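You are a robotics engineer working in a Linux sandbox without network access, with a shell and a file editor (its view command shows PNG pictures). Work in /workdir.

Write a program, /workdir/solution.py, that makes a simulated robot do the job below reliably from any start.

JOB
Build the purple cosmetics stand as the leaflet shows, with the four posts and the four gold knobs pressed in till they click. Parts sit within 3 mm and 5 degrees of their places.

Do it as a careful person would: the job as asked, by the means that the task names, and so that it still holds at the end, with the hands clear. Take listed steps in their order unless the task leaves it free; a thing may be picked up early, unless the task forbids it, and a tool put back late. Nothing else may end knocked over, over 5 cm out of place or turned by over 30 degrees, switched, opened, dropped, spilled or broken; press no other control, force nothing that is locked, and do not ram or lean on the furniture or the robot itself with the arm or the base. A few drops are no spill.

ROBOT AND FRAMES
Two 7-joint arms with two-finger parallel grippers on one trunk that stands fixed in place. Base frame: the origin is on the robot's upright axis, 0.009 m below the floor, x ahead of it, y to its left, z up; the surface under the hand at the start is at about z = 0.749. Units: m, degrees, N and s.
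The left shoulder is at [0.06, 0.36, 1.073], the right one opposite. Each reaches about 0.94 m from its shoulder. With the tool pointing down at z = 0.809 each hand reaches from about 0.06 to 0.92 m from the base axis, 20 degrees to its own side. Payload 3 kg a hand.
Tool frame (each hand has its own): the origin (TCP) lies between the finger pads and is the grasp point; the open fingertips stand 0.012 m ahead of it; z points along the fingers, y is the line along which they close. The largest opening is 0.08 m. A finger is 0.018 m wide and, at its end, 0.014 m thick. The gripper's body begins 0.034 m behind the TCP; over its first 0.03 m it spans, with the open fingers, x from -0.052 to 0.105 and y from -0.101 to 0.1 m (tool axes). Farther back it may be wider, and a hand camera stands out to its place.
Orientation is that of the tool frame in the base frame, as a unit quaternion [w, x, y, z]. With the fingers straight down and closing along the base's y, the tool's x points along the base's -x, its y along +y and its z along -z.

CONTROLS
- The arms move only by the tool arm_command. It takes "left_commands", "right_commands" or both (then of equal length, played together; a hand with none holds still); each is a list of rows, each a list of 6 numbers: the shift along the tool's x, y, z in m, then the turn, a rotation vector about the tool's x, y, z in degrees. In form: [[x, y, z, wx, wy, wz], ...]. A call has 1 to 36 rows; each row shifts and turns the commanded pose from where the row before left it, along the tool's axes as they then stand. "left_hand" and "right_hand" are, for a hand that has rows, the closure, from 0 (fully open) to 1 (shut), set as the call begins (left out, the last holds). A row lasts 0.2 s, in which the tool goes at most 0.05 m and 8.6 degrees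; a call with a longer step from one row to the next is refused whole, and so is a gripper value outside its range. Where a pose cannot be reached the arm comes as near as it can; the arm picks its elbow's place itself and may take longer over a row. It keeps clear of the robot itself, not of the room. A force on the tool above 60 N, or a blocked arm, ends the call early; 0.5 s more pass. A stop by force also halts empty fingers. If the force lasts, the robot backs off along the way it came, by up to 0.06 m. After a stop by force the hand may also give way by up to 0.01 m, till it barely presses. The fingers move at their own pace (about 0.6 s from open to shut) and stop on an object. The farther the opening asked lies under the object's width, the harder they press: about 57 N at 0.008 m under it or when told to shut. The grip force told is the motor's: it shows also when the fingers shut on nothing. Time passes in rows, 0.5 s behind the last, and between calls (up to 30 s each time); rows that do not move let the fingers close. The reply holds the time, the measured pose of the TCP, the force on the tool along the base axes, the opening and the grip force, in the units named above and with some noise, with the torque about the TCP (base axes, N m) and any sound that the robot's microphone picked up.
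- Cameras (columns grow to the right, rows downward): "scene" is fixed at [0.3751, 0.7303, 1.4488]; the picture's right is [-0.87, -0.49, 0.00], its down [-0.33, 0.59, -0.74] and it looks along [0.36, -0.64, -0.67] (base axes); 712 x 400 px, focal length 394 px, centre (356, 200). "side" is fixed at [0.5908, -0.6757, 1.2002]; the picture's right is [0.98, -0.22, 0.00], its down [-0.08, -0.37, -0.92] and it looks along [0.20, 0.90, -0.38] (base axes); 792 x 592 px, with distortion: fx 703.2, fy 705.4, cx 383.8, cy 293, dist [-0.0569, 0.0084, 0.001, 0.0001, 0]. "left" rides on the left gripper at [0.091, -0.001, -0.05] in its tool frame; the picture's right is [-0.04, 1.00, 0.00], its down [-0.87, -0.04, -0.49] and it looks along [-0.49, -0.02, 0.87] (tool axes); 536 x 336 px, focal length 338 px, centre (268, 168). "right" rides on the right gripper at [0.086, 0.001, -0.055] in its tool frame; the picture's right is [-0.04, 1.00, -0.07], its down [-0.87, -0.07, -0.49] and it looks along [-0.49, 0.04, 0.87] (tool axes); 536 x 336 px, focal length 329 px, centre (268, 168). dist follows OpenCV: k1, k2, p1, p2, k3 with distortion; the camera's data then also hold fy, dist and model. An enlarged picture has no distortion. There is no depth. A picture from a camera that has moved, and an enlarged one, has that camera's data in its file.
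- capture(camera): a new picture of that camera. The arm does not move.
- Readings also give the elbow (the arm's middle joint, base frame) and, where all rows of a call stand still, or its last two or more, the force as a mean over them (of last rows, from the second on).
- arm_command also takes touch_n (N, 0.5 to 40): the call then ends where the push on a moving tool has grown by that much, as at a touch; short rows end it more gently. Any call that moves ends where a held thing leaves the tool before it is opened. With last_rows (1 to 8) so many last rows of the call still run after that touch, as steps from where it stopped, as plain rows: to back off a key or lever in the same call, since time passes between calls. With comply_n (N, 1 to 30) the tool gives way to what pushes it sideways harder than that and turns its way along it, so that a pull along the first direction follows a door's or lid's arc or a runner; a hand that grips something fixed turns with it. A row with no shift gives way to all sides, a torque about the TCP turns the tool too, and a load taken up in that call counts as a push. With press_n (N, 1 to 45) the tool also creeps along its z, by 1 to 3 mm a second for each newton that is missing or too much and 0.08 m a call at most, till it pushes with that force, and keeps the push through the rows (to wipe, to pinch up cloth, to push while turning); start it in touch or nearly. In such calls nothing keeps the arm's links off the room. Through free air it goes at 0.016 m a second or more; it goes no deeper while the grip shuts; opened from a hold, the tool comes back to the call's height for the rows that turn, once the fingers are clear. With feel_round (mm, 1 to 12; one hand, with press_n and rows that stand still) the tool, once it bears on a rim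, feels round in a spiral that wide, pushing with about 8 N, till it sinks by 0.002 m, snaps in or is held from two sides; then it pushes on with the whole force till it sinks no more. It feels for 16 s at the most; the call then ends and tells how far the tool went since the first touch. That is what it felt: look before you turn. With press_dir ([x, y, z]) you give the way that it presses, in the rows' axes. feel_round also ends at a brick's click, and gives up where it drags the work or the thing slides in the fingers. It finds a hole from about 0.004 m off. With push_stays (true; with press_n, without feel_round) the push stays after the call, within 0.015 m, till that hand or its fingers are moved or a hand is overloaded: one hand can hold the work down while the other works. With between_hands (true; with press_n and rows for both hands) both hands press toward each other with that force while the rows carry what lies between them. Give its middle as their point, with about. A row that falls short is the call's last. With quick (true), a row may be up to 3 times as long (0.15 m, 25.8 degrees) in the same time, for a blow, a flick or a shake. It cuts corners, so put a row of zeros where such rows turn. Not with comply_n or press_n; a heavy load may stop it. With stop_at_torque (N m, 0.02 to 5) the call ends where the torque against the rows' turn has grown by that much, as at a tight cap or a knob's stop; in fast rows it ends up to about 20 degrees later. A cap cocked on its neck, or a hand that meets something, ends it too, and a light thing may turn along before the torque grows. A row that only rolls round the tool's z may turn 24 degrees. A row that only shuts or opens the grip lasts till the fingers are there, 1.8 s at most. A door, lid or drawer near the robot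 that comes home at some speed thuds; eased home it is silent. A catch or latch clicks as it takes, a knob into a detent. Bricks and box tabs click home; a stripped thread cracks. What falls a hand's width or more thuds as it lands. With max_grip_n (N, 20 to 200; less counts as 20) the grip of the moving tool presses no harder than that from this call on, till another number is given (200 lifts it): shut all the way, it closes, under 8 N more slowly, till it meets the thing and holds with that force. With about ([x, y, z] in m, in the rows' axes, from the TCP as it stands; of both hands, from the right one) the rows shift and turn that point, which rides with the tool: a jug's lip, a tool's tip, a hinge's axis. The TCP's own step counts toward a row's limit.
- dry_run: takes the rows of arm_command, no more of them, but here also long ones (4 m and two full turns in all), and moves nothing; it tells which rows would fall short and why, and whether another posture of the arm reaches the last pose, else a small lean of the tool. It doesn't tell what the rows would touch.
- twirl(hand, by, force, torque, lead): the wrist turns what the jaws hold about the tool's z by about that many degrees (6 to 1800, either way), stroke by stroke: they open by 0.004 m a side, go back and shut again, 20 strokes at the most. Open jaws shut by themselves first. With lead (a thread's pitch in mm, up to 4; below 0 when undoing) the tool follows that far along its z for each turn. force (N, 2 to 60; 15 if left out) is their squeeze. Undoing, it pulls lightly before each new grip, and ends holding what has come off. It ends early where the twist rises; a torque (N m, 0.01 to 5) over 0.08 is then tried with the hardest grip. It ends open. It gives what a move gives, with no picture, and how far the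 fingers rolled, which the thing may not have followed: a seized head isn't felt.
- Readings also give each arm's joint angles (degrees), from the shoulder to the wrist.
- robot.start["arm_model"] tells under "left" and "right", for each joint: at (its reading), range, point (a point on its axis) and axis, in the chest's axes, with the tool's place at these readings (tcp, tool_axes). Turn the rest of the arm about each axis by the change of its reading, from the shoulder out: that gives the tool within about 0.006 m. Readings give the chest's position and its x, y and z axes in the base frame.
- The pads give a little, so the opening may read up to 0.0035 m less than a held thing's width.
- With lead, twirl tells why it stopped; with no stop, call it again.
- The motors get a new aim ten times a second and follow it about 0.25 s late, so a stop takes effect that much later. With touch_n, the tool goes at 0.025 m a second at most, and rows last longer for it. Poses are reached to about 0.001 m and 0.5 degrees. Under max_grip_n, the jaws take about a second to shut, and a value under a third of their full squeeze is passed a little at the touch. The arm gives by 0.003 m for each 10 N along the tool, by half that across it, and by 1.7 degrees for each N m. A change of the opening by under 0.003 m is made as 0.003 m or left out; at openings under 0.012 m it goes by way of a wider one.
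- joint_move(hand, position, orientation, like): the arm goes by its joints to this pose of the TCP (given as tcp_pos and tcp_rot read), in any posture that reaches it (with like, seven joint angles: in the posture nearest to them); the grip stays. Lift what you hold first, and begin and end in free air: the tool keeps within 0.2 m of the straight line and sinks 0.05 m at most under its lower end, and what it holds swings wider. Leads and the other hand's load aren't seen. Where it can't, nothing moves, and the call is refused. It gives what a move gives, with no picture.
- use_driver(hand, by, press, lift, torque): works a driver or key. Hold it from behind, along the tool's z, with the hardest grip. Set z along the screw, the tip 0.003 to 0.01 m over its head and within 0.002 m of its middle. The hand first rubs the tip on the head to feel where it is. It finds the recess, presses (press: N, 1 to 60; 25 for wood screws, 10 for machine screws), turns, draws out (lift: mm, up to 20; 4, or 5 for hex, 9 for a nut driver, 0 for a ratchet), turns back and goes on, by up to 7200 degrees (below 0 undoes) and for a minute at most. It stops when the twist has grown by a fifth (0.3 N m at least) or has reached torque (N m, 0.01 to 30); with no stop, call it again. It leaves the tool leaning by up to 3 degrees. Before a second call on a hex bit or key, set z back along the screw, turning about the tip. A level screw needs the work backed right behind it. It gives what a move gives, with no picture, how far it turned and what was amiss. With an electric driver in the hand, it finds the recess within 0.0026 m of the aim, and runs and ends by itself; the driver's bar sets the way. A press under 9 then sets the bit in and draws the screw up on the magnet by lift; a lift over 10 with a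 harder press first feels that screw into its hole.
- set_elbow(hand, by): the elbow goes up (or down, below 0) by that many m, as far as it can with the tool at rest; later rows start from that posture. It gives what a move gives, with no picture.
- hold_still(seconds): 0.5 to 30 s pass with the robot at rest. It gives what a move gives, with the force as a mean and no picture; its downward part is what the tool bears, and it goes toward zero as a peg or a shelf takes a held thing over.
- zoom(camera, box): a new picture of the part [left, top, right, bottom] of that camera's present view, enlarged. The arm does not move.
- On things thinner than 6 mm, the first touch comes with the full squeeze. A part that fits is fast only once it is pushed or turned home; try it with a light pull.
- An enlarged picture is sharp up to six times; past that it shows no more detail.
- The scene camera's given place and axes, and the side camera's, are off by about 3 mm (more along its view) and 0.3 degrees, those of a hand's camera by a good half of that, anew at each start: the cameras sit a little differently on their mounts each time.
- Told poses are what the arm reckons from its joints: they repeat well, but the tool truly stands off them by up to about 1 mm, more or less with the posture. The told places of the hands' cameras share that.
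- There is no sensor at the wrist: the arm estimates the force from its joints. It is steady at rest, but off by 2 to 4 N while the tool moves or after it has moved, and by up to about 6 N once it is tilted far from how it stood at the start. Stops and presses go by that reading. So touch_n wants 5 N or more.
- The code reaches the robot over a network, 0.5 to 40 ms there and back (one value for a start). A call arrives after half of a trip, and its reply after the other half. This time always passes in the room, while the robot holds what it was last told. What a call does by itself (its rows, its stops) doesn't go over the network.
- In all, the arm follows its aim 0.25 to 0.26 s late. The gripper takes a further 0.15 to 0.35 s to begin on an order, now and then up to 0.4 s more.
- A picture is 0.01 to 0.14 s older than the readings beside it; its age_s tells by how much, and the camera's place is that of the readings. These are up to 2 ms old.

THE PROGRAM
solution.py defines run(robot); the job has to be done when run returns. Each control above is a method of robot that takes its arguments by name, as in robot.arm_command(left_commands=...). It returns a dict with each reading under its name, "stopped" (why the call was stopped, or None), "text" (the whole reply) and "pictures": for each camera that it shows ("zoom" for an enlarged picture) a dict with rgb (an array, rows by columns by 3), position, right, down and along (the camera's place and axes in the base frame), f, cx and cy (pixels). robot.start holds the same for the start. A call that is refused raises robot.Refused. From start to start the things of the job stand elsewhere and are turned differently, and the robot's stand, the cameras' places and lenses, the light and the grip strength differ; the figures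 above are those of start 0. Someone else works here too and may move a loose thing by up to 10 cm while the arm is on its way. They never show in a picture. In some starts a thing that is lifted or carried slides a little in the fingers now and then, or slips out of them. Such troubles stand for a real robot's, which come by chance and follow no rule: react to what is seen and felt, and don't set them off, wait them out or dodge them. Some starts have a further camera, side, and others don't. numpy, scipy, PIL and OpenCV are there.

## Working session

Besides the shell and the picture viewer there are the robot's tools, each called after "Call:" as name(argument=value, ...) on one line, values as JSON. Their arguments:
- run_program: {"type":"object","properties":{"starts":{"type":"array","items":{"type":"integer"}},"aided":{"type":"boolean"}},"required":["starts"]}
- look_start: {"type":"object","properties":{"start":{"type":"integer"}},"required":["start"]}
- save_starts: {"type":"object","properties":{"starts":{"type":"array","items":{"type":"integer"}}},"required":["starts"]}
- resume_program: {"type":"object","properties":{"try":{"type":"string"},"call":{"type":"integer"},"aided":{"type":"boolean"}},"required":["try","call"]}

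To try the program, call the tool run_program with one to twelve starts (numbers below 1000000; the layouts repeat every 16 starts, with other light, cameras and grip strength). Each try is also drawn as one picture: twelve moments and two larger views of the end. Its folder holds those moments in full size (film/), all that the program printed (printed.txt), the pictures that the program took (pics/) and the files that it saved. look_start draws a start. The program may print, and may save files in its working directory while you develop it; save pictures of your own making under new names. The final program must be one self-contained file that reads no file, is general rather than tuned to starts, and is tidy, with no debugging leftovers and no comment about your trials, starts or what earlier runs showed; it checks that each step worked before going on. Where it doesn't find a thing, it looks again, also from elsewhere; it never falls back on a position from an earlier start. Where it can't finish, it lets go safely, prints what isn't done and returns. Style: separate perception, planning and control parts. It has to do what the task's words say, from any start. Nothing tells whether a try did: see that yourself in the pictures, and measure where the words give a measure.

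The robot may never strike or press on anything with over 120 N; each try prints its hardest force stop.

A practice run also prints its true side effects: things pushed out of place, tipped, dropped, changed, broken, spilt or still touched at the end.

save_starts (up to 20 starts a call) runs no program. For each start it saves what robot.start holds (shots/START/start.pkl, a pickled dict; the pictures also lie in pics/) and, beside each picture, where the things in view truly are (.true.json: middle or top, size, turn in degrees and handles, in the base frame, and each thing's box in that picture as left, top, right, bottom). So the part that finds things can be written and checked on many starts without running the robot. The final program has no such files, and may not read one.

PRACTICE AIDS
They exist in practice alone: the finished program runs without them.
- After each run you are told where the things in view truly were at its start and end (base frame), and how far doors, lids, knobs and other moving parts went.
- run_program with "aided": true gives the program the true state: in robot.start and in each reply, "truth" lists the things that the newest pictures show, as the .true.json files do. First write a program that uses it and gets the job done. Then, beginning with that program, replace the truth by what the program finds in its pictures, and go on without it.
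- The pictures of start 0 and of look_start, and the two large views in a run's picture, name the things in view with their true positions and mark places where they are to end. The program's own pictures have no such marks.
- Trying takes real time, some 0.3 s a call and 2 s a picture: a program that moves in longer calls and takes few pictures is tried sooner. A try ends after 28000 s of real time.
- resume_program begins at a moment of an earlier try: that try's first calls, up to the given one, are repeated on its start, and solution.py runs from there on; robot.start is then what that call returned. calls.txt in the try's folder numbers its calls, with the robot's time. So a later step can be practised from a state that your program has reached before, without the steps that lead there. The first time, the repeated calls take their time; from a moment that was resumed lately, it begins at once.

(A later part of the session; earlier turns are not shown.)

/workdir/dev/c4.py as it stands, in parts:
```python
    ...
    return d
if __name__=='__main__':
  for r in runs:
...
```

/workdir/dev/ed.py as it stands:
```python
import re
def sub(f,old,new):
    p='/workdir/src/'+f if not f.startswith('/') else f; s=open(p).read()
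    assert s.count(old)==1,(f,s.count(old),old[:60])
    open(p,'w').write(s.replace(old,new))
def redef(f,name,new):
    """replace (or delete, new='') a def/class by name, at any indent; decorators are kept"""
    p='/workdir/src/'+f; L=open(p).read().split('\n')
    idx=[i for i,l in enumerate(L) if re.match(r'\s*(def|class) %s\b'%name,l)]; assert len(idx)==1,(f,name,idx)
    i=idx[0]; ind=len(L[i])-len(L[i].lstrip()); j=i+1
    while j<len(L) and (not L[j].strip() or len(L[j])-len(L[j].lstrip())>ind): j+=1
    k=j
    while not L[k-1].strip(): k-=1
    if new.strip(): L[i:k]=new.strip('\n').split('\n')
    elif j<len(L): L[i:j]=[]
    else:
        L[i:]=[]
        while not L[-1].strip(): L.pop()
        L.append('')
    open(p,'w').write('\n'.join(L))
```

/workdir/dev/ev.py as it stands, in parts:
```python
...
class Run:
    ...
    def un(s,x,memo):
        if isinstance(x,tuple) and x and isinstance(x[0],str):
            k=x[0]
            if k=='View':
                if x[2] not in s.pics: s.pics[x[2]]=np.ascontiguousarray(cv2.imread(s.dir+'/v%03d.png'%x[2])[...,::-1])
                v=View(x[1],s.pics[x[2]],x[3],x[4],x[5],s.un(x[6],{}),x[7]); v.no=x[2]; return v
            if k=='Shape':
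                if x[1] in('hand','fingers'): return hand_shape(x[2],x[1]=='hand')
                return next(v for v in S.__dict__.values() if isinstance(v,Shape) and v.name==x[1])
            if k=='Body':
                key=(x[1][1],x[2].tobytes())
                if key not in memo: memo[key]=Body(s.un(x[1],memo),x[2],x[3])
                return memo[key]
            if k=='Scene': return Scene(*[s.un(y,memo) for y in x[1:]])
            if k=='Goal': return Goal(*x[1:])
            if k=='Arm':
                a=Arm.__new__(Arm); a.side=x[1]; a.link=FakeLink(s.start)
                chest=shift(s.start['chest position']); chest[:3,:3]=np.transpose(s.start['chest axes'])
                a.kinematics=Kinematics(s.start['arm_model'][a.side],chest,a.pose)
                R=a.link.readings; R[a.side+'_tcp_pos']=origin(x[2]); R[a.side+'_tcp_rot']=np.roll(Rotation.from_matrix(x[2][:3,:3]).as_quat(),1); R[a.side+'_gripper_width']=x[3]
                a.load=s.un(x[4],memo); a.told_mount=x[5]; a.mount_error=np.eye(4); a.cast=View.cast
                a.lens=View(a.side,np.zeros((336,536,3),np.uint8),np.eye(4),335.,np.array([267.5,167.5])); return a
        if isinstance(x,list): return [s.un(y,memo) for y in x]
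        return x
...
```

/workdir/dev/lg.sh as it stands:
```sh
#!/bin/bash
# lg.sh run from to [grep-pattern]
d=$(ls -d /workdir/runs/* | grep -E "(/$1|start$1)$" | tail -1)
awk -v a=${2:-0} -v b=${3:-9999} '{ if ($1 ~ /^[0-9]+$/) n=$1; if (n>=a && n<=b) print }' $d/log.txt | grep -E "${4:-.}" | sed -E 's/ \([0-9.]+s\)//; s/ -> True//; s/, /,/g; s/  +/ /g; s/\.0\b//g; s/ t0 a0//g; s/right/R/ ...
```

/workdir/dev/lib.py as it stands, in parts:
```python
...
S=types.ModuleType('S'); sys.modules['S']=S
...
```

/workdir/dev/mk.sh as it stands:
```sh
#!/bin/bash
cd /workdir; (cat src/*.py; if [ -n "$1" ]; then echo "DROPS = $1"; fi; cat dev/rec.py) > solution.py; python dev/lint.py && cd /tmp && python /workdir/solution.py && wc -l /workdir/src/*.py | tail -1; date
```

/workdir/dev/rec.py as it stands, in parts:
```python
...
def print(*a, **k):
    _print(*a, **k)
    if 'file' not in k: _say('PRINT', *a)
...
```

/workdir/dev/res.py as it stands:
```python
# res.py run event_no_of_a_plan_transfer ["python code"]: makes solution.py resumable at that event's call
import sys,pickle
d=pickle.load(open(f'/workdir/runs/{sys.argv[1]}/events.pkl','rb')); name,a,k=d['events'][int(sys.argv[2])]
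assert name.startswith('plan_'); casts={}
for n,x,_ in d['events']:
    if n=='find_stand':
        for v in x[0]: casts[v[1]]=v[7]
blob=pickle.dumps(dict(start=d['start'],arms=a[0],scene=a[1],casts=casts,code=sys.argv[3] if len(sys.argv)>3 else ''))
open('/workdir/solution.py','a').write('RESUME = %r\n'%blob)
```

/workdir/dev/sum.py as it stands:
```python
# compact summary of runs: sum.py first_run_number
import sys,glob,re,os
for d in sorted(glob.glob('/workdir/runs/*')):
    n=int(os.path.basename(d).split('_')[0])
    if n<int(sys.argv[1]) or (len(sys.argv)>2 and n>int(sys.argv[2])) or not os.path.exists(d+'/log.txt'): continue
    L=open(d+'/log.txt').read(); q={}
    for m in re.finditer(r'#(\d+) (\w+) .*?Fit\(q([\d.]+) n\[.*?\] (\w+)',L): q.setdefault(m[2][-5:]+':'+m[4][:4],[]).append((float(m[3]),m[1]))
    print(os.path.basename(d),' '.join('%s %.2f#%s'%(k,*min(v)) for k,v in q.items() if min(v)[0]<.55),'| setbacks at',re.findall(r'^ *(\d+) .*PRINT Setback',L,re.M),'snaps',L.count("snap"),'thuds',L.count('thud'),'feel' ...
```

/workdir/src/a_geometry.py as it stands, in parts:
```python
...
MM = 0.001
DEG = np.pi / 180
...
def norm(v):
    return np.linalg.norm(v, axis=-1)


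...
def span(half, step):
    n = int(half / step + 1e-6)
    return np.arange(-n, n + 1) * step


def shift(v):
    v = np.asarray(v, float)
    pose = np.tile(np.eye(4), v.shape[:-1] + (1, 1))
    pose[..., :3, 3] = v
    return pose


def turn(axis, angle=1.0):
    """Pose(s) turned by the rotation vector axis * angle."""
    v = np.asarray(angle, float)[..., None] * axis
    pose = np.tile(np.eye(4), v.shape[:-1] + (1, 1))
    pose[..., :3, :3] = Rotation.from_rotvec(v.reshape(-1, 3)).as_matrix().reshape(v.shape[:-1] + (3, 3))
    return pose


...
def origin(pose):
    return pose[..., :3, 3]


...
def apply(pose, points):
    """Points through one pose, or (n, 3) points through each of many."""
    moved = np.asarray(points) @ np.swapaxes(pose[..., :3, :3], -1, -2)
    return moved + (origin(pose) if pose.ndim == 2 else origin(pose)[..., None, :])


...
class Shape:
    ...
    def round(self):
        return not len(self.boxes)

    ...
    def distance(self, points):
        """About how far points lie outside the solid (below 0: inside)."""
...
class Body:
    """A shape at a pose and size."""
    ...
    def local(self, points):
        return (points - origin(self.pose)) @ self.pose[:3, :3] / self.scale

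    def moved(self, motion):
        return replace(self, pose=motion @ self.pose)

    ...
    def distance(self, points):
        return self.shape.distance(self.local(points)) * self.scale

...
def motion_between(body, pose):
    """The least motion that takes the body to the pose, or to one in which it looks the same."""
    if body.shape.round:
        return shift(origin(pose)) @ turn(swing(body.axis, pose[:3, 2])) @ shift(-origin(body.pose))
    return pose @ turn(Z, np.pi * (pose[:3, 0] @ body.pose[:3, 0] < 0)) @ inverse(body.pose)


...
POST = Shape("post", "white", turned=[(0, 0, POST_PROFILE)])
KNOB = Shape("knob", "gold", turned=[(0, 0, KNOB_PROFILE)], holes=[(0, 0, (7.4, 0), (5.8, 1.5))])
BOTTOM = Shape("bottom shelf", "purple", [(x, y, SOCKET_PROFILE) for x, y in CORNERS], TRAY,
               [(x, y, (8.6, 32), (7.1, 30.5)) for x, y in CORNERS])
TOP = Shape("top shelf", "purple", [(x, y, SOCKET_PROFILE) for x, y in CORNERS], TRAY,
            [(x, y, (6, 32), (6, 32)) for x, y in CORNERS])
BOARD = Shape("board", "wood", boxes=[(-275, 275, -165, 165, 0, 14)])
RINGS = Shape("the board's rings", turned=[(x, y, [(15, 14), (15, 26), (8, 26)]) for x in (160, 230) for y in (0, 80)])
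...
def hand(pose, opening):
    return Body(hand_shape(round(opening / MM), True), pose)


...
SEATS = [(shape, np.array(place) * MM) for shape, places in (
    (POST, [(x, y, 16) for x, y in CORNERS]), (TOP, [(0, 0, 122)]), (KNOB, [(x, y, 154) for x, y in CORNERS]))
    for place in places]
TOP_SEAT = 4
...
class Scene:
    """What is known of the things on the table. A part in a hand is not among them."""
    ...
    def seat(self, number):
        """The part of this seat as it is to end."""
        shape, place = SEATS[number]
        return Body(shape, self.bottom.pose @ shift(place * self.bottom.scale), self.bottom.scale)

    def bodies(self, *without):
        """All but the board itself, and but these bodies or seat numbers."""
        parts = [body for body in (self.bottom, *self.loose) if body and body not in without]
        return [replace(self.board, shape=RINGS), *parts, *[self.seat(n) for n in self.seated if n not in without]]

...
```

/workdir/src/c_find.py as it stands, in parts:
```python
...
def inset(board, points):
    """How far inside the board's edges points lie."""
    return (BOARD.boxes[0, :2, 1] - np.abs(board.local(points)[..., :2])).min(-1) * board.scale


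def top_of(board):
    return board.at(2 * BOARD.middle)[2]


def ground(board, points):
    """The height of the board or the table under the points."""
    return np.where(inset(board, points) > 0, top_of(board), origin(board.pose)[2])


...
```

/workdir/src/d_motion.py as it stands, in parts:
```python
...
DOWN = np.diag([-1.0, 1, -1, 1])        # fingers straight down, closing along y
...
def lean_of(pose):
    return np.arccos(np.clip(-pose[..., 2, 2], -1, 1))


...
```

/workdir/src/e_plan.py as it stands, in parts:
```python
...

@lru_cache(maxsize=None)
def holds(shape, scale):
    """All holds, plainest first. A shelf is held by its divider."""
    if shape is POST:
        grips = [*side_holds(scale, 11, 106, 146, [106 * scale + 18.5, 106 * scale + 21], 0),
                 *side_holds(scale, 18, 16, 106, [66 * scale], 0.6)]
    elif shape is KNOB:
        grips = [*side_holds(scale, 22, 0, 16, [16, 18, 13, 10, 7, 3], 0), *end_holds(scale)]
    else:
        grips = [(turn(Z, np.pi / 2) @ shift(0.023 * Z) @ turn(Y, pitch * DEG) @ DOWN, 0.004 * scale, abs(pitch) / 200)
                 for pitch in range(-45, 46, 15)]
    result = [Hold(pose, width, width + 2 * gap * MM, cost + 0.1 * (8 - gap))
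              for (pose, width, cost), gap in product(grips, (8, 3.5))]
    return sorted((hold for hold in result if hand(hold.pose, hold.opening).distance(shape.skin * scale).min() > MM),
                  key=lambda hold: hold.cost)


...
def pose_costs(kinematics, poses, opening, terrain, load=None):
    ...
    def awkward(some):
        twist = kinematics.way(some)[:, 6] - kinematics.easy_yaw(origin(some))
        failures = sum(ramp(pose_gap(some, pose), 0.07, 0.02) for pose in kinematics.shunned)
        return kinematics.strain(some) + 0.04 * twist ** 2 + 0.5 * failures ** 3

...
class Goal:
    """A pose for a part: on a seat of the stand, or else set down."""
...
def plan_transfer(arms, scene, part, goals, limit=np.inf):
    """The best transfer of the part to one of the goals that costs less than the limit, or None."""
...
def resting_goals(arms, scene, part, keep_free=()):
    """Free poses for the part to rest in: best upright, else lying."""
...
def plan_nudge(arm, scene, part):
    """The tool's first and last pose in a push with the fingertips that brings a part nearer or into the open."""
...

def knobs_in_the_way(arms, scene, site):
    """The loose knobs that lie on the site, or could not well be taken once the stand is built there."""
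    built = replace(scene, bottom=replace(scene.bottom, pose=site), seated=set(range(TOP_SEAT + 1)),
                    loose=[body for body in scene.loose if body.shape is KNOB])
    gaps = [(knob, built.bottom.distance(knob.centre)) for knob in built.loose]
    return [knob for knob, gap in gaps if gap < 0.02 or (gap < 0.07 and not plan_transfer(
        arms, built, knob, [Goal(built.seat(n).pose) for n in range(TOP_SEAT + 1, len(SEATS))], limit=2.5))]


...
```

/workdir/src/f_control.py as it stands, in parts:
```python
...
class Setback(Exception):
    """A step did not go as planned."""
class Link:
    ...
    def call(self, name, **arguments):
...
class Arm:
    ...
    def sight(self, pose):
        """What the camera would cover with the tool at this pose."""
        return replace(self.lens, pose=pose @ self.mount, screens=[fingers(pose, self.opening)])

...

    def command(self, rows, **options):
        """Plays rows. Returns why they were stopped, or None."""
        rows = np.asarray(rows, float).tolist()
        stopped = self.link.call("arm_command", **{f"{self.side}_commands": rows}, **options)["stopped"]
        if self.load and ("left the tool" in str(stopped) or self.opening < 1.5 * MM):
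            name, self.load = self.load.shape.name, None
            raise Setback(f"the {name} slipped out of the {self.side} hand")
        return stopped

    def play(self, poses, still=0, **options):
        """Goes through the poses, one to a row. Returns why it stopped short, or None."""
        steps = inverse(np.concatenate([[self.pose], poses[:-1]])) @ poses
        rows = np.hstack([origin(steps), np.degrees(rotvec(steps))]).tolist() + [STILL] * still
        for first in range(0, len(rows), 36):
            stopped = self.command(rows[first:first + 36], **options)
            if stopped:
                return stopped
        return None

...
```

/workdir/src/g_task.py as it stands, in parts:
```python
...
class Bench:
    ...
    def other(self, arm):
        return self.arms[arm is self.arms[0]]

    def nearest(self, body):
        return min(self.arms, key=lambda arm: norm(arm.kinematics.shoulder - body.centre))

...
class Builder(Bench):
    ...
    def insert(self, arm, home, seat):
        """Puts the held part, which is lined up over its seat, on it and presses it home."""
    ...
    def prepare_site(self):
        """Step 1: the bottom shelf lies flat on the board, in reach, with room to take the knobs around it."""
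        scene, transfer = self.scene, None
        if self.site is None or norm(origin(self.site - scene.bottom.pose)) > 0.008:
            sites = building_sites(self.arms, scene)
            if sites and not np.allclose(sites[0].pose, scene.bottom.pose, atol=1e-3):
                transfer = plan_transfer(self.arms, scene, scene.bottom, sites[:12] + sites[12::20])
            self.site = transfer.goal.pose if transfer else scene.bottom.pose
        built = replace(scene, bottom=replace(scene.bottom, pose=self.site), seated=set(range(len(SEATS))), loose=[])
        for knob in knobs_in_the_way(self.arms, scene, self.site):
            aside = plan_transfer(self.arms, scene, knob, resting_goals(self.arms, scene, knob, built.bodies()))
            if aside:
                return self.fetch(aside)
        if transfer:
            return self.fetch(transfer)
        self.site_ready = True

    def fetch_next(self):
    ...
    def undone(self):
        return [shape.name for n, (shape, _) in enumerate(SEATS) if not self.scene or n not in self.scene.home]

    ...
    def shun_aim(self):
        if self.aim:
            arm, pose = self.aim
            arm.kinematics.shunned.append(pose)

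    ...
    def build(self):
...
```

```bash
cd /workdir && cat > /tmp/e.py <<'E'
import sys; sys.path.insert(0,'/workdir/dev')
from ed import *
sub('e_plan.py','0.5 * failures ** 3','np.interp(failures, [0, 1, 2.2], [0, 0.5, 3], right=np.inf)')
E
python /tmp/e.py; dev/mk.sh && python dev/res.py 023_start1 78 "b.nudge(max(b.scene.loose,key=lambda p:p.centre[0]))"
```

```text
  2143 total
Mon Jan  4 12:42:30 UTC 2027
```

Call:
resume_program(try="023_start1", call=358)

```text
start 1: the program ran to its end; ended at 1176 s after 204 calls; force stops 0; side effects: none; picture: runs/025_start1/film.png
truly, at the start (base frame, m): bottom shelf middle [0.727, 0.003, 0.781], turned 174.0 degrees; top shelf middle [0.737, 0.257, 0.781], turned -153.0 degrees; stand post middle [0.787, -0.109, 0.84], turned -15.0 degrees; stand post middle [0.83, -0.108, 0.84], turned 179.0 degrees; stand post middle [0.791, -0.18, 0.84], turned -59.0 degrees; stand post middle [0.861, -0.192, 0.84], turned -56.0 degrees; post knob middle [0.603, 0.113, 0.777], turned 137.0 degrees; post knob middle [0.926, -0.259, 0.761], turned -16.0 degrees; post knob middle [0.784, -0.287, 0.762], turned -29.0 degrees; post knob middle [0.625, -0.213, 0.777], turned -77.0 degrees; stand board middle [0.756, 0.034, 0.763], turned -84.0 degrees
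truly, at the end (base frame, m): bottom shelf middle [0.731, 0.004, 0.781], turned 173.0 degrees; top shelf middle [0.731, 0.003, 0.906], turned 173.0 degrees; stand post middle [0.641, 0.072, 0.857], turned 29.0 degrees; stand post middle [0.82, -0.065, 0.857], turned -165.0 degrees; stand post middle [0.628, -0.042, 0.857], turned -45.0 degrees; stand post middle [0.833, 0.05, 0.857], turned -86.0 degrees; post knob middle [0.82, -0.065, 0.935], turned -147.0 degrees; post knob middle [0.628, -0.042, 0.935], turned 35.0 degrees; post knob middle [0.833, 0.05, 0.935], turned 26.0 degrees; post knob middle [0.641, 0.072, 0.935], turned -129.0 degrees
The stand is built.
```

```bash
cd /workdir && python dev/sum.py 25; W=200 dev/lg.sh 025_start1 0 9999 'joint_move|fetch|press_home' ; dev/mk.sh
```

```text
025_start1 _hand:knob 0.49#10 | setbacks at [] snaps 2 thuds 0 feel 1 tip 0 setdown 2 cpu ['116']
 20 724.8 . joint_move R [0.673,-0.3989,1.1004] F [1.3,2.9,-2.9] w 0.0799 0 [-5.1,7.2,-1.8,106.9,14.4,60.8,-72.1] 
 27 741 fetch Transfer(c9.85 R knob@[925.2,-270.5,761.7] t89.5 a-99.8 hold[3,6,12.3] pitch90 op32 grasp P[924,-270.2,768.3] l37.5 y170.6 goal [670,-174,776] seat None)
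 68 861.4 fetch Transfer(c1.65 R knob@[672.4,-186.7,776] t89.6 a-86.7 hold[6,0,18] pitch60 op39 grasp P[672.7,-192.4,782] l29.6 y93.3 goal [627,-45,923] seat 5)
 103 916 fetch Transfer(c12.38 R knob@[783.7,-287,763] t179.9 a-156.4 hold[6,0,3] pitch150 op39 grasp P[782.3,-292.8,772.3] l29.9 y76.1 goal [644,-245,776] seat None)
 145 1030.8 . joint_move L [0.6623,0.6662,1.0994] F [-0.6,-0.2,0.4] w 0.0799 0.2 [-33.7,33.8,-1,66.2,24.7,95.5,-113.9] 
 148 1040.1 . joint_move R [0.6778,-0.047,1.1205] F [0.1,2.1,-3.3] w 0.0799 0 [25.6,25.6,1.6,75.9,-0.5,78.2,-112.3] 
 161 1082 fetch Transfer(c4.45 L knob@[636.8,-234.9,775.9] t89.6 a120 hold[6,0,18] pitch60 op39 grasp P[633.9,-230,781.9] l29.6 y-60 goal [833,49,923] seat 7)
  2143 total
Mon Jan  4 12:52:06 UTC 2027
```

Call:
run_program(starts=[2,4,5,6,7,8])

```text
start 2: the program ran to its end; ended at 807 s after 430 calls; force stops 0; side effects: none; picture: runs/026_start2/film.png
truly, at the start (base frame, m): bottom shelf middle [0.76, -0.05, 0.765], turned -8.0 degrees; top shelf middle [0.757, 0.195, 0.765], turned 51.0 degrees; stand post middle [0.757, -0.203, 0.82], turned 166.0 degrees; stand post middle [0.809, -0.189, 0.82], turned -76.0 degrees; stand post middle [0.731, -0.276, 0.82], turned 26.0 degrees; stand post middle [0.82, -0.245, 0.82], turned 165.0 degrees; post knob middle [0.624, -0.165, 0.762], turned 52.0 degrees; post knob middle [0.621, -0.218, 0.762], turned 42.0 degrees; post knob middle [0.6, -0.019, 0.749], turned 93.0 degrees; post knob middle [0.63, -0.318, 0.749], turned -35.0 degrees; stand board middle [0.765, -0.053, 0.75], turned -93.0 degrees
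truly, at the end (base frame, m): bottom shelf middle [0.762, -0.047, 0.765], turned -9.0 degrees; top shelf middle [0.762, -0.046, 0.88], turned -9.0 degrees; stand post middle [0.666, -0.085, 0.835], turned 170.0 degrees; stand post middle [0.841, -0.112, 0.835], turned -116.0 degrees; stand post middle [0.682, 0.019, 0.835], turned 45.0 degrees; stand post middle [0.857, -0.008, 0.835], turned 129.0 degrees; post knob middle [0.841, -0.112, 0.907], turned -39.0 degrees; post knob middle [0.682, 0.019, 0.907], turned 27.0 degrees; post knob middle [0.857, -0.008, 0.907], turned 108.0 degrees; post knob middle [0.666, -0.085, 0.907], turned -58.0 degrees
The stand is built.

start 4: the program ran to its end; ended at 951 s after 495 calls; force stops 0; side effects: none; picture: runs/026_start4/film.png
truly, at the start (base frame, m): bottom shelf middle [0.631, 0.05, 0.776], turned -160.0 degrees; top shelf middle [0.706, 0.328, 0.776], turned 98.0 degrees; stand post middle [0.735, -0.073, 0.831], turned 63.0 degrees; stand post middle [0.831, -0.07, 0.831], turned 91.0 degrees; stand post middle [0.743, -0.131, 0.831], turned 139.0 degrees; stand post middle [0.822, -0.157, 0.831], turned -78.0 degrees; post knob middle [0.557, 0.18, 0.758], turned -88.0 degrees; post knob middle [0.674, -0.235, 0.759], turned -33.0 degrees; post knob middle [0.871, -0.255, 0.759], turned -111.0 degrees; post knob middle [0.641, -0.17, 0.772], turned -163.0 degrees; stand board middle [0.743, 0.074, 0.76], turned -85.0 degrees; perfume box middle [0.821, -0.518, 0.767], turned -114.0 degrees
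truly, at the end (base frame, m): bottom shelf middle [0.684, 0.051, 0.776], turned 110.0 degrees; top shelf middle [0.684, 0.051, 0.891], turned -70.0 degrees; stand post middle [0.604, 0.115, 0.846], turned 115.0 degrees; stand post middle [0.703, 0.152, 0.846], turned 164.0 degrees; stand post middle [0.665, -0.051, 0.846], turned 106.0 degrees; stand post middle [0.764, -0.014, 0.846], turned -56.0 degrees; post knob middle [0.703, 0.152, 0.918], turned 113.0 degrees; post knob middle [0.604, 0.115, 0.918], turned -6.0 degrees; post knob middle [0.764, -0.014, 0.918], turned -46.0 degrees; post knob middle [0.665, -0.051, 0.918], turned -151.0 degrees
Setback: the post slipped out of the right hand.
Setback: the post slipped out of the right hand.
The stand is built.

start 5: the program ran to its end; ended at 703 s after 398 calls; force stops 0; side effects: none; picture: runs/026_start5/film.png
truly, at the start (base frame, m): bottom shelf middle [0.748, -0.117, 0.776], turned 83.0 degrees; top shelf middle [0.789, 0.087, 0.776], turned -179.0 degrees; stand post middle [0.752, -0.263, 0.836], turned 80.0 degrees; stand post middle [0.809, -0.285, 0.836], turned -77.0 degrees; stand post middle [0.739, -0.357, 0.836], turned 9.0 degrees; stand post middle [0.824, -0.366, 0.836], turned -34.0 degrees; post knob middle [0.661, -0.268, 0.772], turned 49.0 degrees; post knob middle [0.784, -0.372, 0.772], turned 135.0 degrees; post knob middle [0.703, -0.291, 0.772], turned -45.0 degrees; post knob middle [0.595, -0.3, 0.772], turned -165.0 degrees; stand board middle [0.769, -0.099, 0.759], turned -96.0 degrees
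truly, at the end (base frame, m): bottom shelf middle [0.749, -0.115, 0.776], turned 83.0 degrees; top shelf middle [0.749, -0.115, 0.902], turned -97.0 degrees; stand post middle [0.703, -0.012, 0.853], turned 133.0 degrees; stand post middle [0.794, -0.219, 0.853], turned -75.0 degrees; stand post middle [0.68, -0.205, 0.853], turned 27.0 degrees; stand post middle [0.818, -0.026, 0.853], turned -48.0 degrees; post knob middle [0.794, -0.219, 0.932], turned 6.0 degrees; post knob middle [0.818, -0.026, 0.932], turned 83.0 degrees; post knob middle [0.68, -0.205, 0.932], turned -43.0 degrees; post knob middle [0.703, -0.012, 0.932], turned 150.0 degrees
The stand is built.

start 6: the program ran to its end; ended at 936 s after 485 calls; force stops 0; side effects: none; picture: runs/026_start6/film.png
truly, at the start (base frame, m): bottom shelf middle [0.779, -0.004, 0.765], turned -92.0 degrees; top shelf middle [0.756, 0.225, 0.765], turned 20.0 degrees; stand post middle [0.771, -0.188, 0.825], turned -22.0 degrees; stand post middle [0.86, -0.206, 0.825], turned 152.0 degrees; stand post middle [0.761, -0.239, 0.825], turned -146.0 degrees; stand post middle [0.831, -0.249, 0.825], turned -59.0 degrees; post knob middle [0.678, -0.255, 0.761], turned 114.0 degrees; post knob middle [0.614, -0.12, 0.761], turned 75.0 degrees; post knob middle [0.598, -0.007, 0.761], turned 114.0 degrees; post knob middle [0.624, -0.305, 0.761], turned -62.0 degrees; stand board middle [0.764, -0.024, 0.748], turned -88.0 degrees
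truly, at the end (base frame, m): bottom shelf middle [0.721, -0.026, 0.765], turned -62.0 degrees; top shelf middle [0.721, -0.025, 0.891], turned -62.0 degrees; stand post middle [0.715, -0.138, 0.841], turned -13.0 degrees; stand post middle [0.727, 0.087, 0.841], turned 136.0 degrees; stand post middle [0.625, 0.033, 0.841], turned -118.0 degrees; stand post middle [0.817, -0.084, 0.841], turned -43.0 degrees; post knob middle [0.817, -0.084, 0.92], turned 29.0 degrees; post knob middle [0.715, -0.138, 0.92], turned 13.0 degrees; post knob middle [0.727, 0.087, 0.92], turned 150.0 degrees; post knob middle [0.625, 0.033, 0.92], turned -98.0 degrees
Setback: the left arm was stopped in row 21 (right hand): the held thing left the tool; the commanded pose is now the measured one.
Setback: the post slipped out of the right hand.
The stand is built.

start 7: the program ran to its end; ended at 965 s after 293 calls; force stops 0; side effects: none; picture: runs/026_start7/film.png
truly, at the start (base frame, m): bottom shelf middle [0.707, -0.26, 0.771], turned -30.0 degrees; top shelf middle [0.792, -0.035, 0.771], turned 146.0 degrees; stand post middle [0.669, -0.411, 0.829], turned 144.0 degrees; stand post middle [0.742, -0.388, 0.829], turned -13.0 degrees; stand post middle [0.667, -0.452, 0.829], turned 175.0 degrees; stand post middle [0.726, -0.459, 0.829], turned 116.0 degrees; post knob middle [0.577, -0.167, 0.767], turned -112.0 degrees; post knob middle [0.554, -0.538, 0.753], turned -12.0 degrees; post knob middle [0.663, -0.58, 0.753], turned 180.0 degrees; post knob middle [0.627, -0.483, 0.767], turned 27.0 degrees; stand board middle [0.72, -0.228, 0.754], turned -103.0 degrees
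truly, at the end (base frame, m): bottom shelf middle [0.707, -0.258, 0.771], turned -30.0 degrees; top shelf middle [0.792, -0.035, 0.771], turned 146.0 degrees; stand post middle [0.761, -0.354, 0.846], turned 147.0 degrees; stand post middle [0.817, -0.257, 0.846], turned 12.0 degrees; stand post middle [0.654, -0.163, 0.846], turned -162.0 degrees; stand post middle [0.598, -0.26, 0.846], turned 131.0 degrees; post knob middle [0.577, -0.167, 0.767], turned -112.0 degrees; post knob middle [0.554, -0.538, 0.753], turned -12.0 degrees; post knob middle [0.663, -0.58, 0.753], turned 180.0 degrees; post knob middle [0.627, -0.483, 0.767], turned 27.0 degrees
Setback: no hand can take a top shelf as it lies.
Setback: no hand can take a top shelf as it lies.
Setback: no hand can take a top shelf as it lies.
Setback: no hand can take a top shelf as it lies.
Setback: no hand can take a top shelf as it lies.
Setback: no hand can take a top shelf as it lies.
Setback: no hand can take a top shelf as it lies.
Setback: no hand can take a top shelf as it lies.
Setback: no hand can take a top shelf as it lies.
Setback: no hand can take a top shelf as it lies.
Setback: no hand can take a top shelf as it lies.
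Setback: no hand can take a top shelf as it lies.
Setback: no hand can take a top shelf as it lies.
Setback: no hand can take a top shelf as it lies.
Setback: no hand can take a top shelf as it lies.
Not done; still to be put on and pressed home: 1 x top shelf, 4 x knob.

start 8: the program ran to its end; ended at 782 s after 434 calls; force stops 0; side effects: none; picture: runs/026_start8/film.png
truly, at the start (base frame, m): bottom shelf middle [0.767, 0.058, 0.767], turned 50.0 degrees; top shelf middle [0.779, 0.306, 0.767], turned 29.0 degrees; stand post middle [0.788, -0.101, 0.825], turned 58.0 degrees; stand post middle [0.868, -0.095, 0.825], turned -106.0 degrees; stand post middle [0.794, -0.171, 0.825], turned 67.0 degrees; stand post middle [0.881, -0.189, 0.825], turned 156.0 degrees; post knob middle [0.639, -0.176, 0.763], turned 110.0 degrees; post knob middle [0.731, -0.202, 0.763], turned -40.0 degrees; post knob middle [0.799, -0.232, 0.749], turned -70.0 degrees; post knob middle [0.754, -0.259, 0.749], turned -165.0 degrees; stand board middle [0.776, 0.059, 0.75], turned -86.0 degrees
truly, at the end (base frame, m): bottom shelf middle [0.692, 0.031, 0.767], turned 101.0 degrees; top shelf middle [0.692, 0.031, 0.889], turned 101.0 degrees; stand post middle [0.656, -0.072, 0.841], turned 68.0 degrees; stand post middle [0.728, 0.135, 0.841], turned -42.0 degrees; stand post middle [0.618, 0.113, 0.841], turned 94.0 degrees; stand post middle [0.766, -0.05, 0.841], turned -148.0 degrees; post knob middle [0.618, 0.113, 0.918], turned 70.0 degrees; post knob middle [0.656, -0.072, 0.918], turned -32.0 degrees; post knob middle [0.728, 0.135, 0.918], turned -120.0 degrees; post knob middle [0.766, -0.05, 0.918], turned -161.0 degrees
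The stand is built.
```

```bash
cd /workdir; python dev/sum.py 26; W=200 dev/lg.sh 026_start7 0 9999 'plan_.* top' | head -2;  W=200 dev/lg.sh 026_start6 0 9999 'Setback|fetch.* post|TEST|thud' ; W=200 dev/lg.sh 026_start4 0 9999 'Setback|fetch.* post|TEST|thud'
```

```text
026_start2  | setbacks at [] snaps 8 thuds 0 feel 1 tip 2 setdown 0 cpu ['88']
026_start4  | setbacks at ['109', '240'] snaps 8 thuds 0 feel 0 tip 1 setdown 1 cpu ['117']
026_start5  | setbacks at [] snaps 8 thuds 0 feel 0 tip 0 setdown 0 cpu ['65']
026_start6 _hand:knob 0.46#85 | setbacks at ['219', '220'] snaps 8 thuds 0 feel 0 tip 0 setdown 2 cpu ['112']
026_start7  | setbacks at ['196', '205', '212', '218', '224', '230', '236', '242', '248', '254', '260', '266', '272', '278', '284'] snaps 4 thuds 0 feel 0 tip 0 setdown 0 cpu ['464']
026_start8 track:bott 0.51#48 _hand:knob 0.48#89 | setbacks at [] snaps 8 thuds 0 feel 1 tip 2 setdown 1 cpu ['78']
 196 380.7 #44 plan_transfer top shelf@[792.3,-34.4,770.5] t0 a146.2 -> None
 196 380.7 #46 plan_transfer top shelf@[792.3,-34.4,770.5] t0 a146.2 -> None
 140 350.7 fetch Transfer(c0.00 R post@[761.3,-238.9,824.6] hold[0,0,127.2] pitch0 op27 grasp P[761.3,-238.9,875.9] l0 y52.5 goal [625,32,765] seat 0)
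 175 404.3 fetch Transfer(c0.00 R post@[771,-188.1,824.6] hold[0,0,127.2] pitch0 op27 grasp P[771,-188.1,875.9] l0 y60 goal [715,-136,765] seat 1)
 207 448.1 fetch Transfer(c0.11 R post@[831.5,-249.2,824.6] hold[0,0,127.2] pitch15 op27 grasp P[831.5,-249.2,875.9] l15 y52.5 goal [725,87,765] seat 3)
 219 471.4 PRINT Setback: the L arm was stopped in row 21 (R hand): the held thing L the tool; the commanded pose is now the measured one.
 220 475.1 PRINT Setback: the post slipped out of the R hand.
 229 495.7 fetch Transfer(c0.17 R post@[832,-250.8,824.6] hold[0,0,127.2] pitch15 op27 grasp P[832,-250.8,875.9] l15 y52.5 goal [817,-82,765] seat 2)
 266 550.4 fetch Transfer(c0.27 R post@[860.4,-205.6,824.6] hold[0,0,127.2] pitch15 op27 grasp P[860.4,-205.6,875.9] l15 y15 goal [726,86,765] seat 3)
 98 266 fetch Transfer(c0.00 R post@[743.5,-131,831.3] hold[0,0,118.5] pitch0 op26 grasp P[743.5,-131,880] l0 y60 goal [662,-52,777] seat 3)
 109 289.5 PRINT Setback: the post slipped out of the R hand.
 119 313.5 fetch Transfer(c0.02 R post@[743.8,-133.2,831.3] hold[0,0,118.5] pitch0 op26 grasp P[743.8,-133.2,880] l0 y105 goal [662,-52,777] seat 3)
 154 365.7 fetch Transfer(c0.01 R post@[735.9,-72.8,831.3] hold[0,0,118.5] pitch0 op26 grasp P[735.9,-72.8,880] l0 y37.5 goal [603,116,777] seat 2)
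 194 426.9 fetch Transfer(c0.10 R post@[822.9,-156.1,831.3] hold[0,0,118.5] pitch15 op26 grasp P[822.9,-156.1,880] l15 y52.5 goal [762,-15,777] seat 0)
 230 475.8 fetch Transfer(c0.40 R post@[831.8,-69.3,831.3] hold[0,0,118.5] pitch15 op26 grasp P[831.8,-69.3,880] l15 y15 goal [702,151,777] seat 1)
 240 501.7 PRINT Setback: the post slipped out of the R hand.
 252 527.9 fetch Transfer(c0.89 R post@[822.4,-32,831.3] hold[0,0,118.5] pitch15 op26 grasp P[822.4,-32,880] l15 y15 goal [702,151,777] seat 1)
```

```bash
cd /workdir && ls runs/026_start7 | grep -v '^v[0-9]' ; cat > /tmp/e.py <<'E'
import sys; sys.path.insert(0,'/workdir/dev')
from ed import *
sub('e_plan.py','''@lru_cache(maxsize=None)
def holds(shape, scale):''','''def wall_holds(scale):
    """(Pose, width, cost) of the grips on a shelf's divider and its walls; the nearer its middle, the better."""
    places = [(0, 0, 90), (0, 28, 90), (0, -28, 90), *product((24, -24), (56, -56), [0]), (94, 0, 90), (-94, 0, 90)]
    for (x, y, yaw), pitch in product(places, span(45, 7.5)):
        place = np.array([x * scale, y * scale, 23]) * MM
        pose = shift(place) @ turn(Z, yaw * DEG) @ turn(Y, pitch * DEG) @ DOWN
        yield pose, 0.004 * scale, abs(pitch) / 200 + np.hypot(x, y) / 50


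@lru_cache(maxsize=None)
def holds(shape, scale):''')
sub('e_plan.py','''        grips = [(turn(Z, np.pi / 2) @ shift(0.023 * Z) @ turn(Y, pitch * DEG) @ DOWN, 0.004 * scale, abs(pitch) / 200)
                 for pitch in range(-45, 46, 15)]
''','''        grips = wall_holds(scale)
''')
sub('e_plan.py','All holds, plainest first. A shelf is held by its divider.','All holds, plainest first.')
# a slip of the other hand's load also ends a call
redef('f_control.py','command','''    def command(self, rows, **options):
        """Plays rows. Returns why they were stopped, or None."""
        rows = np.asarray(rows, float).tolist()
        stopped = self.link.call("arm_command", **{f"{self.side}_commands": rows}, **options)["stopped"]
        self.check_load(stopped)
        return stopped

    def check_load(self, stopped):
        if self.load and (f"({self.side} hand): the held thing left" in str(stopped) or self.opening < 1.5 * MM):
            name, self.load = self.load.shape.name, None
            raise Setback(f"the {name} slipped out of the {self.side} hand")
''')
sub('g_task.py','''        if stopped:
            raise Setback(f"the {arm.side} arm was {stopped}")
''','''        self.other(arm).check_load(stopped)
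        if stopped:
            raise Setback(f"the {arm.side} arm was {stopped}")
''')
E
python /tmp/e.py; dev/mk.sh; grep -h -o "'stopped': '[^']*'" runs/02*/log.txt | sed -E 's/row [0-9]+/row N/' | sort | uniq -c; grep -h "slipped" -B1 runs/026_start[46]/log.txt | cut -c1-220
cat > dev/plansim.py <<'E'
# planning-only simulation on random layouts: plansim.py seed_from seed_to [-v]
import sys,time,types; sys.path.insert(0,'/workdir/dev')
from ev import *
R=Run('026_start7'); V='-v' in sys.argv
def layout(seed):
    g=np.random.default_rng(seed); u=g.uniform; sc=u(.94,1.04); y=u(-.23,.12)
    board=Body(BOARD,shift([u(.70,.78),y,u(.732,.75)])@turn(Z,(-90+55*y+u(-4,4))*DEG),sc)
    def put(shape,x,y,yaw=0):
        p=apply(board.pose,np.array([x,y,0])*MM); p[2]=ground(board,p) if shape.round else top_of(board); return Body(shape,shift(p)@turn(Z,yaw),sc)
    rings=replace(board,shape=RINGS); B=[]
    def add(f,gap):
        for _ in range(999):
            b=f(); flat=b.skin*(1,1,0)+(top_of(board)+.003)*Z
            if all(o.distance(flat).min()>gap for o in B) and rings.distance(flat).min()>0.001 and (not b.shape.round or abs(inset(board,b.centre)+.004)>.009): B.append(b); return
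    add(lambda:put(BOTTOM,u(-35,35),u(-110,20),u(0,7)),0); add(lambda:put(TOP,u(-290,-190),u(-60,30),u(0,7)),.004)
    for x,y in product((160,230),(0,80)): add(lambda:put(POST,x*sc+u(-33,33),y*sc+u(-33,33)),.004)
    for _ in range(4): add(lambda:put(KNOB,*([u(-120,250),u(-180,-80)] if u()<.4 else [u(200,375),u(-170,170)])),.004)
    return Scene(board,B[0],B[1:])
class Sim(Builder):
    def __init__(s,scene):
        s.link=types.SimpleNamespace(clicks=0); s.arms=R[44][0]; s.scene=scene; s.in_doubt=False; s.confirmed=[]; s.log=[]
        s.transfer=s.site=s.aim=None; s.site_ready=False; s.clicked=set(); s.silent_presses=Counter()
        for a in s.arms:
            def setpose(p,a=a): a.link.readings[a.side+'_tcp_pos']=origin(p); a.link.readings[a.side+'_tcp_rot']=np.roll(Rotation.from_matrix(p[:3,:3]).as_quat(),1)
            def width(w,a=a): a.link.readings[a.side+'_gripper_width']=w
            def open_to(w,a=a,width=width): a.load=None; width(w)
            def press(*x): s.link.clicks+=1
            a.play=lambda poses,setpose=setpose,**k:setpose(poses[-1]); setpose(a.kinematics.parking); a.open_to=open_to; a.press=press; a.force=lambda:np.zeros(3)
            a.grip=lambda width=width:width(s.next.hold.width)
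    def unwind(s,arm): pass
    def survey(s): s.in_doubt=False
    def picture(s,arm,focus=None):
        o=s.other(arm); v=arm.sight(arm.pose); return replace(v,screens=v.screens+[hand(o.pose,o.opening)])
    def fetch(s,t):
        s.next=t; s.log.append('%s%s%s:%.1f/l%d'%(t.arm.side[0].upper(),t.part.shape.name[0],'' if t.goal.seat is not None else '*',t.cost,lean_of(t.grasp)/DEG+.5)+('w' if not t.part.shape.round and norm(origin(t.hold.pose)[:2])>0 else '')); super().fetch(t)
    def sight_load(s,arm,goal): return motion_between(arm.load.moved(arm.pose),goal.pose)@arm.pose
    def check_seat(s,arm,seat): pass
    def nudge(s,part):
        st=plan_nudge(s.nearest(part),s.scene,part); s.log.append('nudge')
        if super().nudge(part): s.scene.loose.remove(part); s.scene.loose.append(part.moved(shift(.7*origin(st[1]-st[0])))); return True
    def attempt(s,action,*a):
        s.aim=None
        try: action(*a)
        except Setback as e:
            s.log.append('<%s>'%e); s.in_doubt=True; s.shun_aim()
            if sum(l[0]=='<' for l in s.log)>=3 or 'no hand' in str(e): raise KeyboardInterrupt
    def stand_clear(s): pass
S.track=lambda body,*a,**k:types.SimpleNamespace(quality=1,body=body); S.print=lambda *a:None
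if __name__=='__main__':
  for seed in range(int(sys.argv[1]),int(sys.argv[2])):
    sc=layout(seed); b=Sim(sc); t=time.time()
    try: b.build()
    except KeyboardInterrupt: pass
    odd=[l for l in b.log if V or l[0] in '<n' or '*' in l or 'w' in l or float(l.split(':')[1].split('/')[0])>2.5]
    print(seed,'FAIL' if b.undone() else 'ok','%ds'%(time.time()-t),' '.join(odd),[(p.shape.name[0],(sc.board.local(p.centre)[:2]*sc.board.scale*1000).round().astype(int).tolist(),round(norm((p.centre-b.nearest(p).kinematics.shoulder)[:2]),3)) for p in [sc.bottom]+sc.loose if p and p.shape.name in ('bottom shelf',b.undone()[0])] if b.undone() else '',flush=True)
E
(python dev/plansim.py 0 15 > /tmp/a.txt 2>&1 &  python dev/plansim.py 15 30 > /tmp/b.txt 2>&1; wait); cat /tmp/a.txt /tmp/b.txt | sed 's/np.float64//g' | cut -c1-260
```

```text
calls.txt
events.pkl
film
film.png
log.txt
pics
printed.txt
solution.py
  2155 total
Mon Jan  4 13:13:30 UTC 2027
      3 'stopped': 'stopped in row N (left hand): the force on the tool changed by as much'
      1 'stopped': 'stopped in row N (left hand): the force on the tool passed its limit '
      1 'stopped': 'stopped in row N (left hand): the held thing left the tool; the comman'
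      5 'stopped': 'stopped in row N (right hand): it sank and bears again, or is held fro'
      2 'stopped': 'stopped in row N (right hand): the force on the tool changed by as mu'
     16 'stopped': 'stopped in row N (right hand): the force on the tool changed by as muc'
      5 'stopped': 'stopped in row N (right hand): the held thing left the tool; the comm'
      4 'stopped': 'stopped in row N (right hand): the held thing left the tool; the comma'
 109  289.5    . arm_command right [0.7437, -0.1313, 0.9351] F [0.1, -0.1, -0.5] w 0.0 21.2  {'stopped': 'stopped in row 6 (right hand): the held thing left the tool; the comma'}
 109  289.5  PRINT Setback: the post slipped out of the right hand.
--
 240  501.7        . arm_command right [0.8059, 0.02, 0.9473] F [1.3, 0.5, 0.0] w 0.0 22.4  {'stopped': 'stopped in row 7 (right hand): the held thing left the tool; the comma'}
 240  501.7  PRINT Setback: the post slipped out of the right hand.
--
 219  471.4  PRINT Setback: the left arm was stopped in row 21 (right hand): the held thing left the tool; the commanded pose is now the measured one.
 220  475.1  PRINT Setback: the post slipped out of the right hand.
0 ok 13s  
1 ok 15s Rk:3.4/l45 
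2 ok 19s Rb*:2.6/l0 
3 ok 15s  
4 FAIL 162s Lk*:2.0/l0 Rk*:2.4/l0 Rk*:2.2/l0 Rk*:2.2/l0 Rk*:2.2/l0 Rk*:2.2/l0 Rk*:2.2/l0 Rk*:2.2/l0 Rk*:2.2/l0 Rk*:2.2/l0 [('b', [-9, -6], (0.78)), ('p', [185, 32], (0.754)), ('p', [157, 114], (0.84)), ('p', [266, -21], (0.689)), ('p', [267, 94], (0.804))]
5 ok 23s Lb*:3.4/l0 
6 ok 12s  
7 ok 47s Lb*:4.6/l0 nudge 
8 FAIL 56s Lk*:1.5/l0 Rb*:4.7/l7 nudge <no hand can take a knob as it lies> [('b', [-11, -73], (0.641)), ('k', [209, 155], (0.902))]
9 ok 19s Lk*:0.5/l0 
10 ok 22s Lk*:3.1/l15 Lt:1.9/l0w 
11 ok 50s Lk*:2.5/l0 Rk*:2.0/l0 Lb*:2.8/l0 
12 ok 29s Lb*:3.4/l0 Rk:3.7/l30 
13 ok 23s Lb*:3.7/l0 
14 ok 21s Lk*:0.6/l0 
15 ok 22s Rk*:2.3/l0 
16 ok 11s  
17 ok 34s Rk*:3.1/l15 Rk*:2.3/l15 Lt:1.3/l0w 
18 ok 15s  
19 ok 21s Lb*:3.6/l0 
20 ok 19s Lb*:1.9/l0 
21 ok 46s Rk*:3.5/l15 Lk*:2.2/l15 Lb*:2.7/l0 
22 ok 11s Rt:1.5/l8w 
23 ok 11s  
24 ok 15s  
25 ok 14s  
26 ok 24s Rk*:2.1/l15 
27 ok 19s Lb*:1.8/l0 
28 ok 22s Lb*:4.5/l0 
29 ok 19s Lb*:2.0/l0 
```

```bash
cd /workdir && cat > /tmp/e.py <<'E'
import sys; sys.path.insert(0,'/workdir/dev')
from ed import *
redef('e_plan.py','knobs_in_the_way','''def plan_clearing(arms, scene, site):
    """A transfer that takes away a knob which lies on the site or would be hard to take beside the stand, or None."""
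    knobs = [body for body in scene.loose if body.shape is KNOB]
    built = replace(scene, bottom=replace(scene.bottom, pose=site), seated=set(range(TOP_SEAT + 1)), loose=knobs)
    seats = [Goal(built.seat(n).pose) for n in range(TOP_SEAT + 1, len(SEATS))]
    for knob in knobs:
        gap = built.bottom.distance(knob.centre)
        if gap < 0.02 or (gap < 0.06 and not plan_transfer(arms, built, knob, seats, limit=3)):
            goals = [goal for goal in resting_goals(arms, scene, knob, built.bodies(*knobs))
                     if built.bottom.distance(replace(knob, pose=goal.pose).centre) > 0.07]
            transfer = plan_transfer(arms, scene, knob, goals)
            if transfer:
                return transfer
    return None
''')
sub('g_task.py','''        built = replace(scene, bottom=replace(scene.bottom, pose=self.site), seated=set(range(len(SEATS))), loose=[])
        for knob in knobs_in_the_way(self.arms, scene, self.site):
            aside = plan_transfer(self.arms, scene, knob, resting_goals(self.arms, scene, knob, built.bodies()))
            if aside:
                return self.fetch(aside)
        if transfer:
            return self.fetch(transfer)
        self.site_ready = True
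''','''        transfer = plan_clearing(self.arms, scene, self.site) or transfer
        if transfer:
            self.fetch(transfer)
        else:
            self.site_ready = True
''')
E
python /tmp/e.py; dev/mk.sh; cat > dev/ps.sh <<'E'
#!/bin/bash
cd /workdir; m=$(( ($1+$2)/2 )); (OMP_NUM_THREADS=1 python dev/plansim.py $1 $m $3 > /tmp/a.txt 2>&1 & OMP_NUM_THREADS=1 python dev/plansim.py $m $2 $3 > /tmp/b.txt 2>&1; wait); cat /tmp/a.txt /tmp/b.txt | sed 's/np.float64//g' | grep -E "${G:-FAIL|<|nudge|rror}" | cut -c1-260; cat /tmp/a.txt /tmp/b.txt | grep -c ' ok '
E
chmod +x dev/ps.sh; python dev/plansim.py 4 5; dev/ps.sh 30 66
```

```text
  2159 total
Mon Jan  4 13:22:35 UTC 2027
4 ok 57s Lk*:2.0/l0 Rk*:2.7/l15 Rb*:3.1/l8 
45 ok 33s nudge Rk:2.8/l45 
58 ok 53s Rb*:3.3/l0 nudge 
36
```

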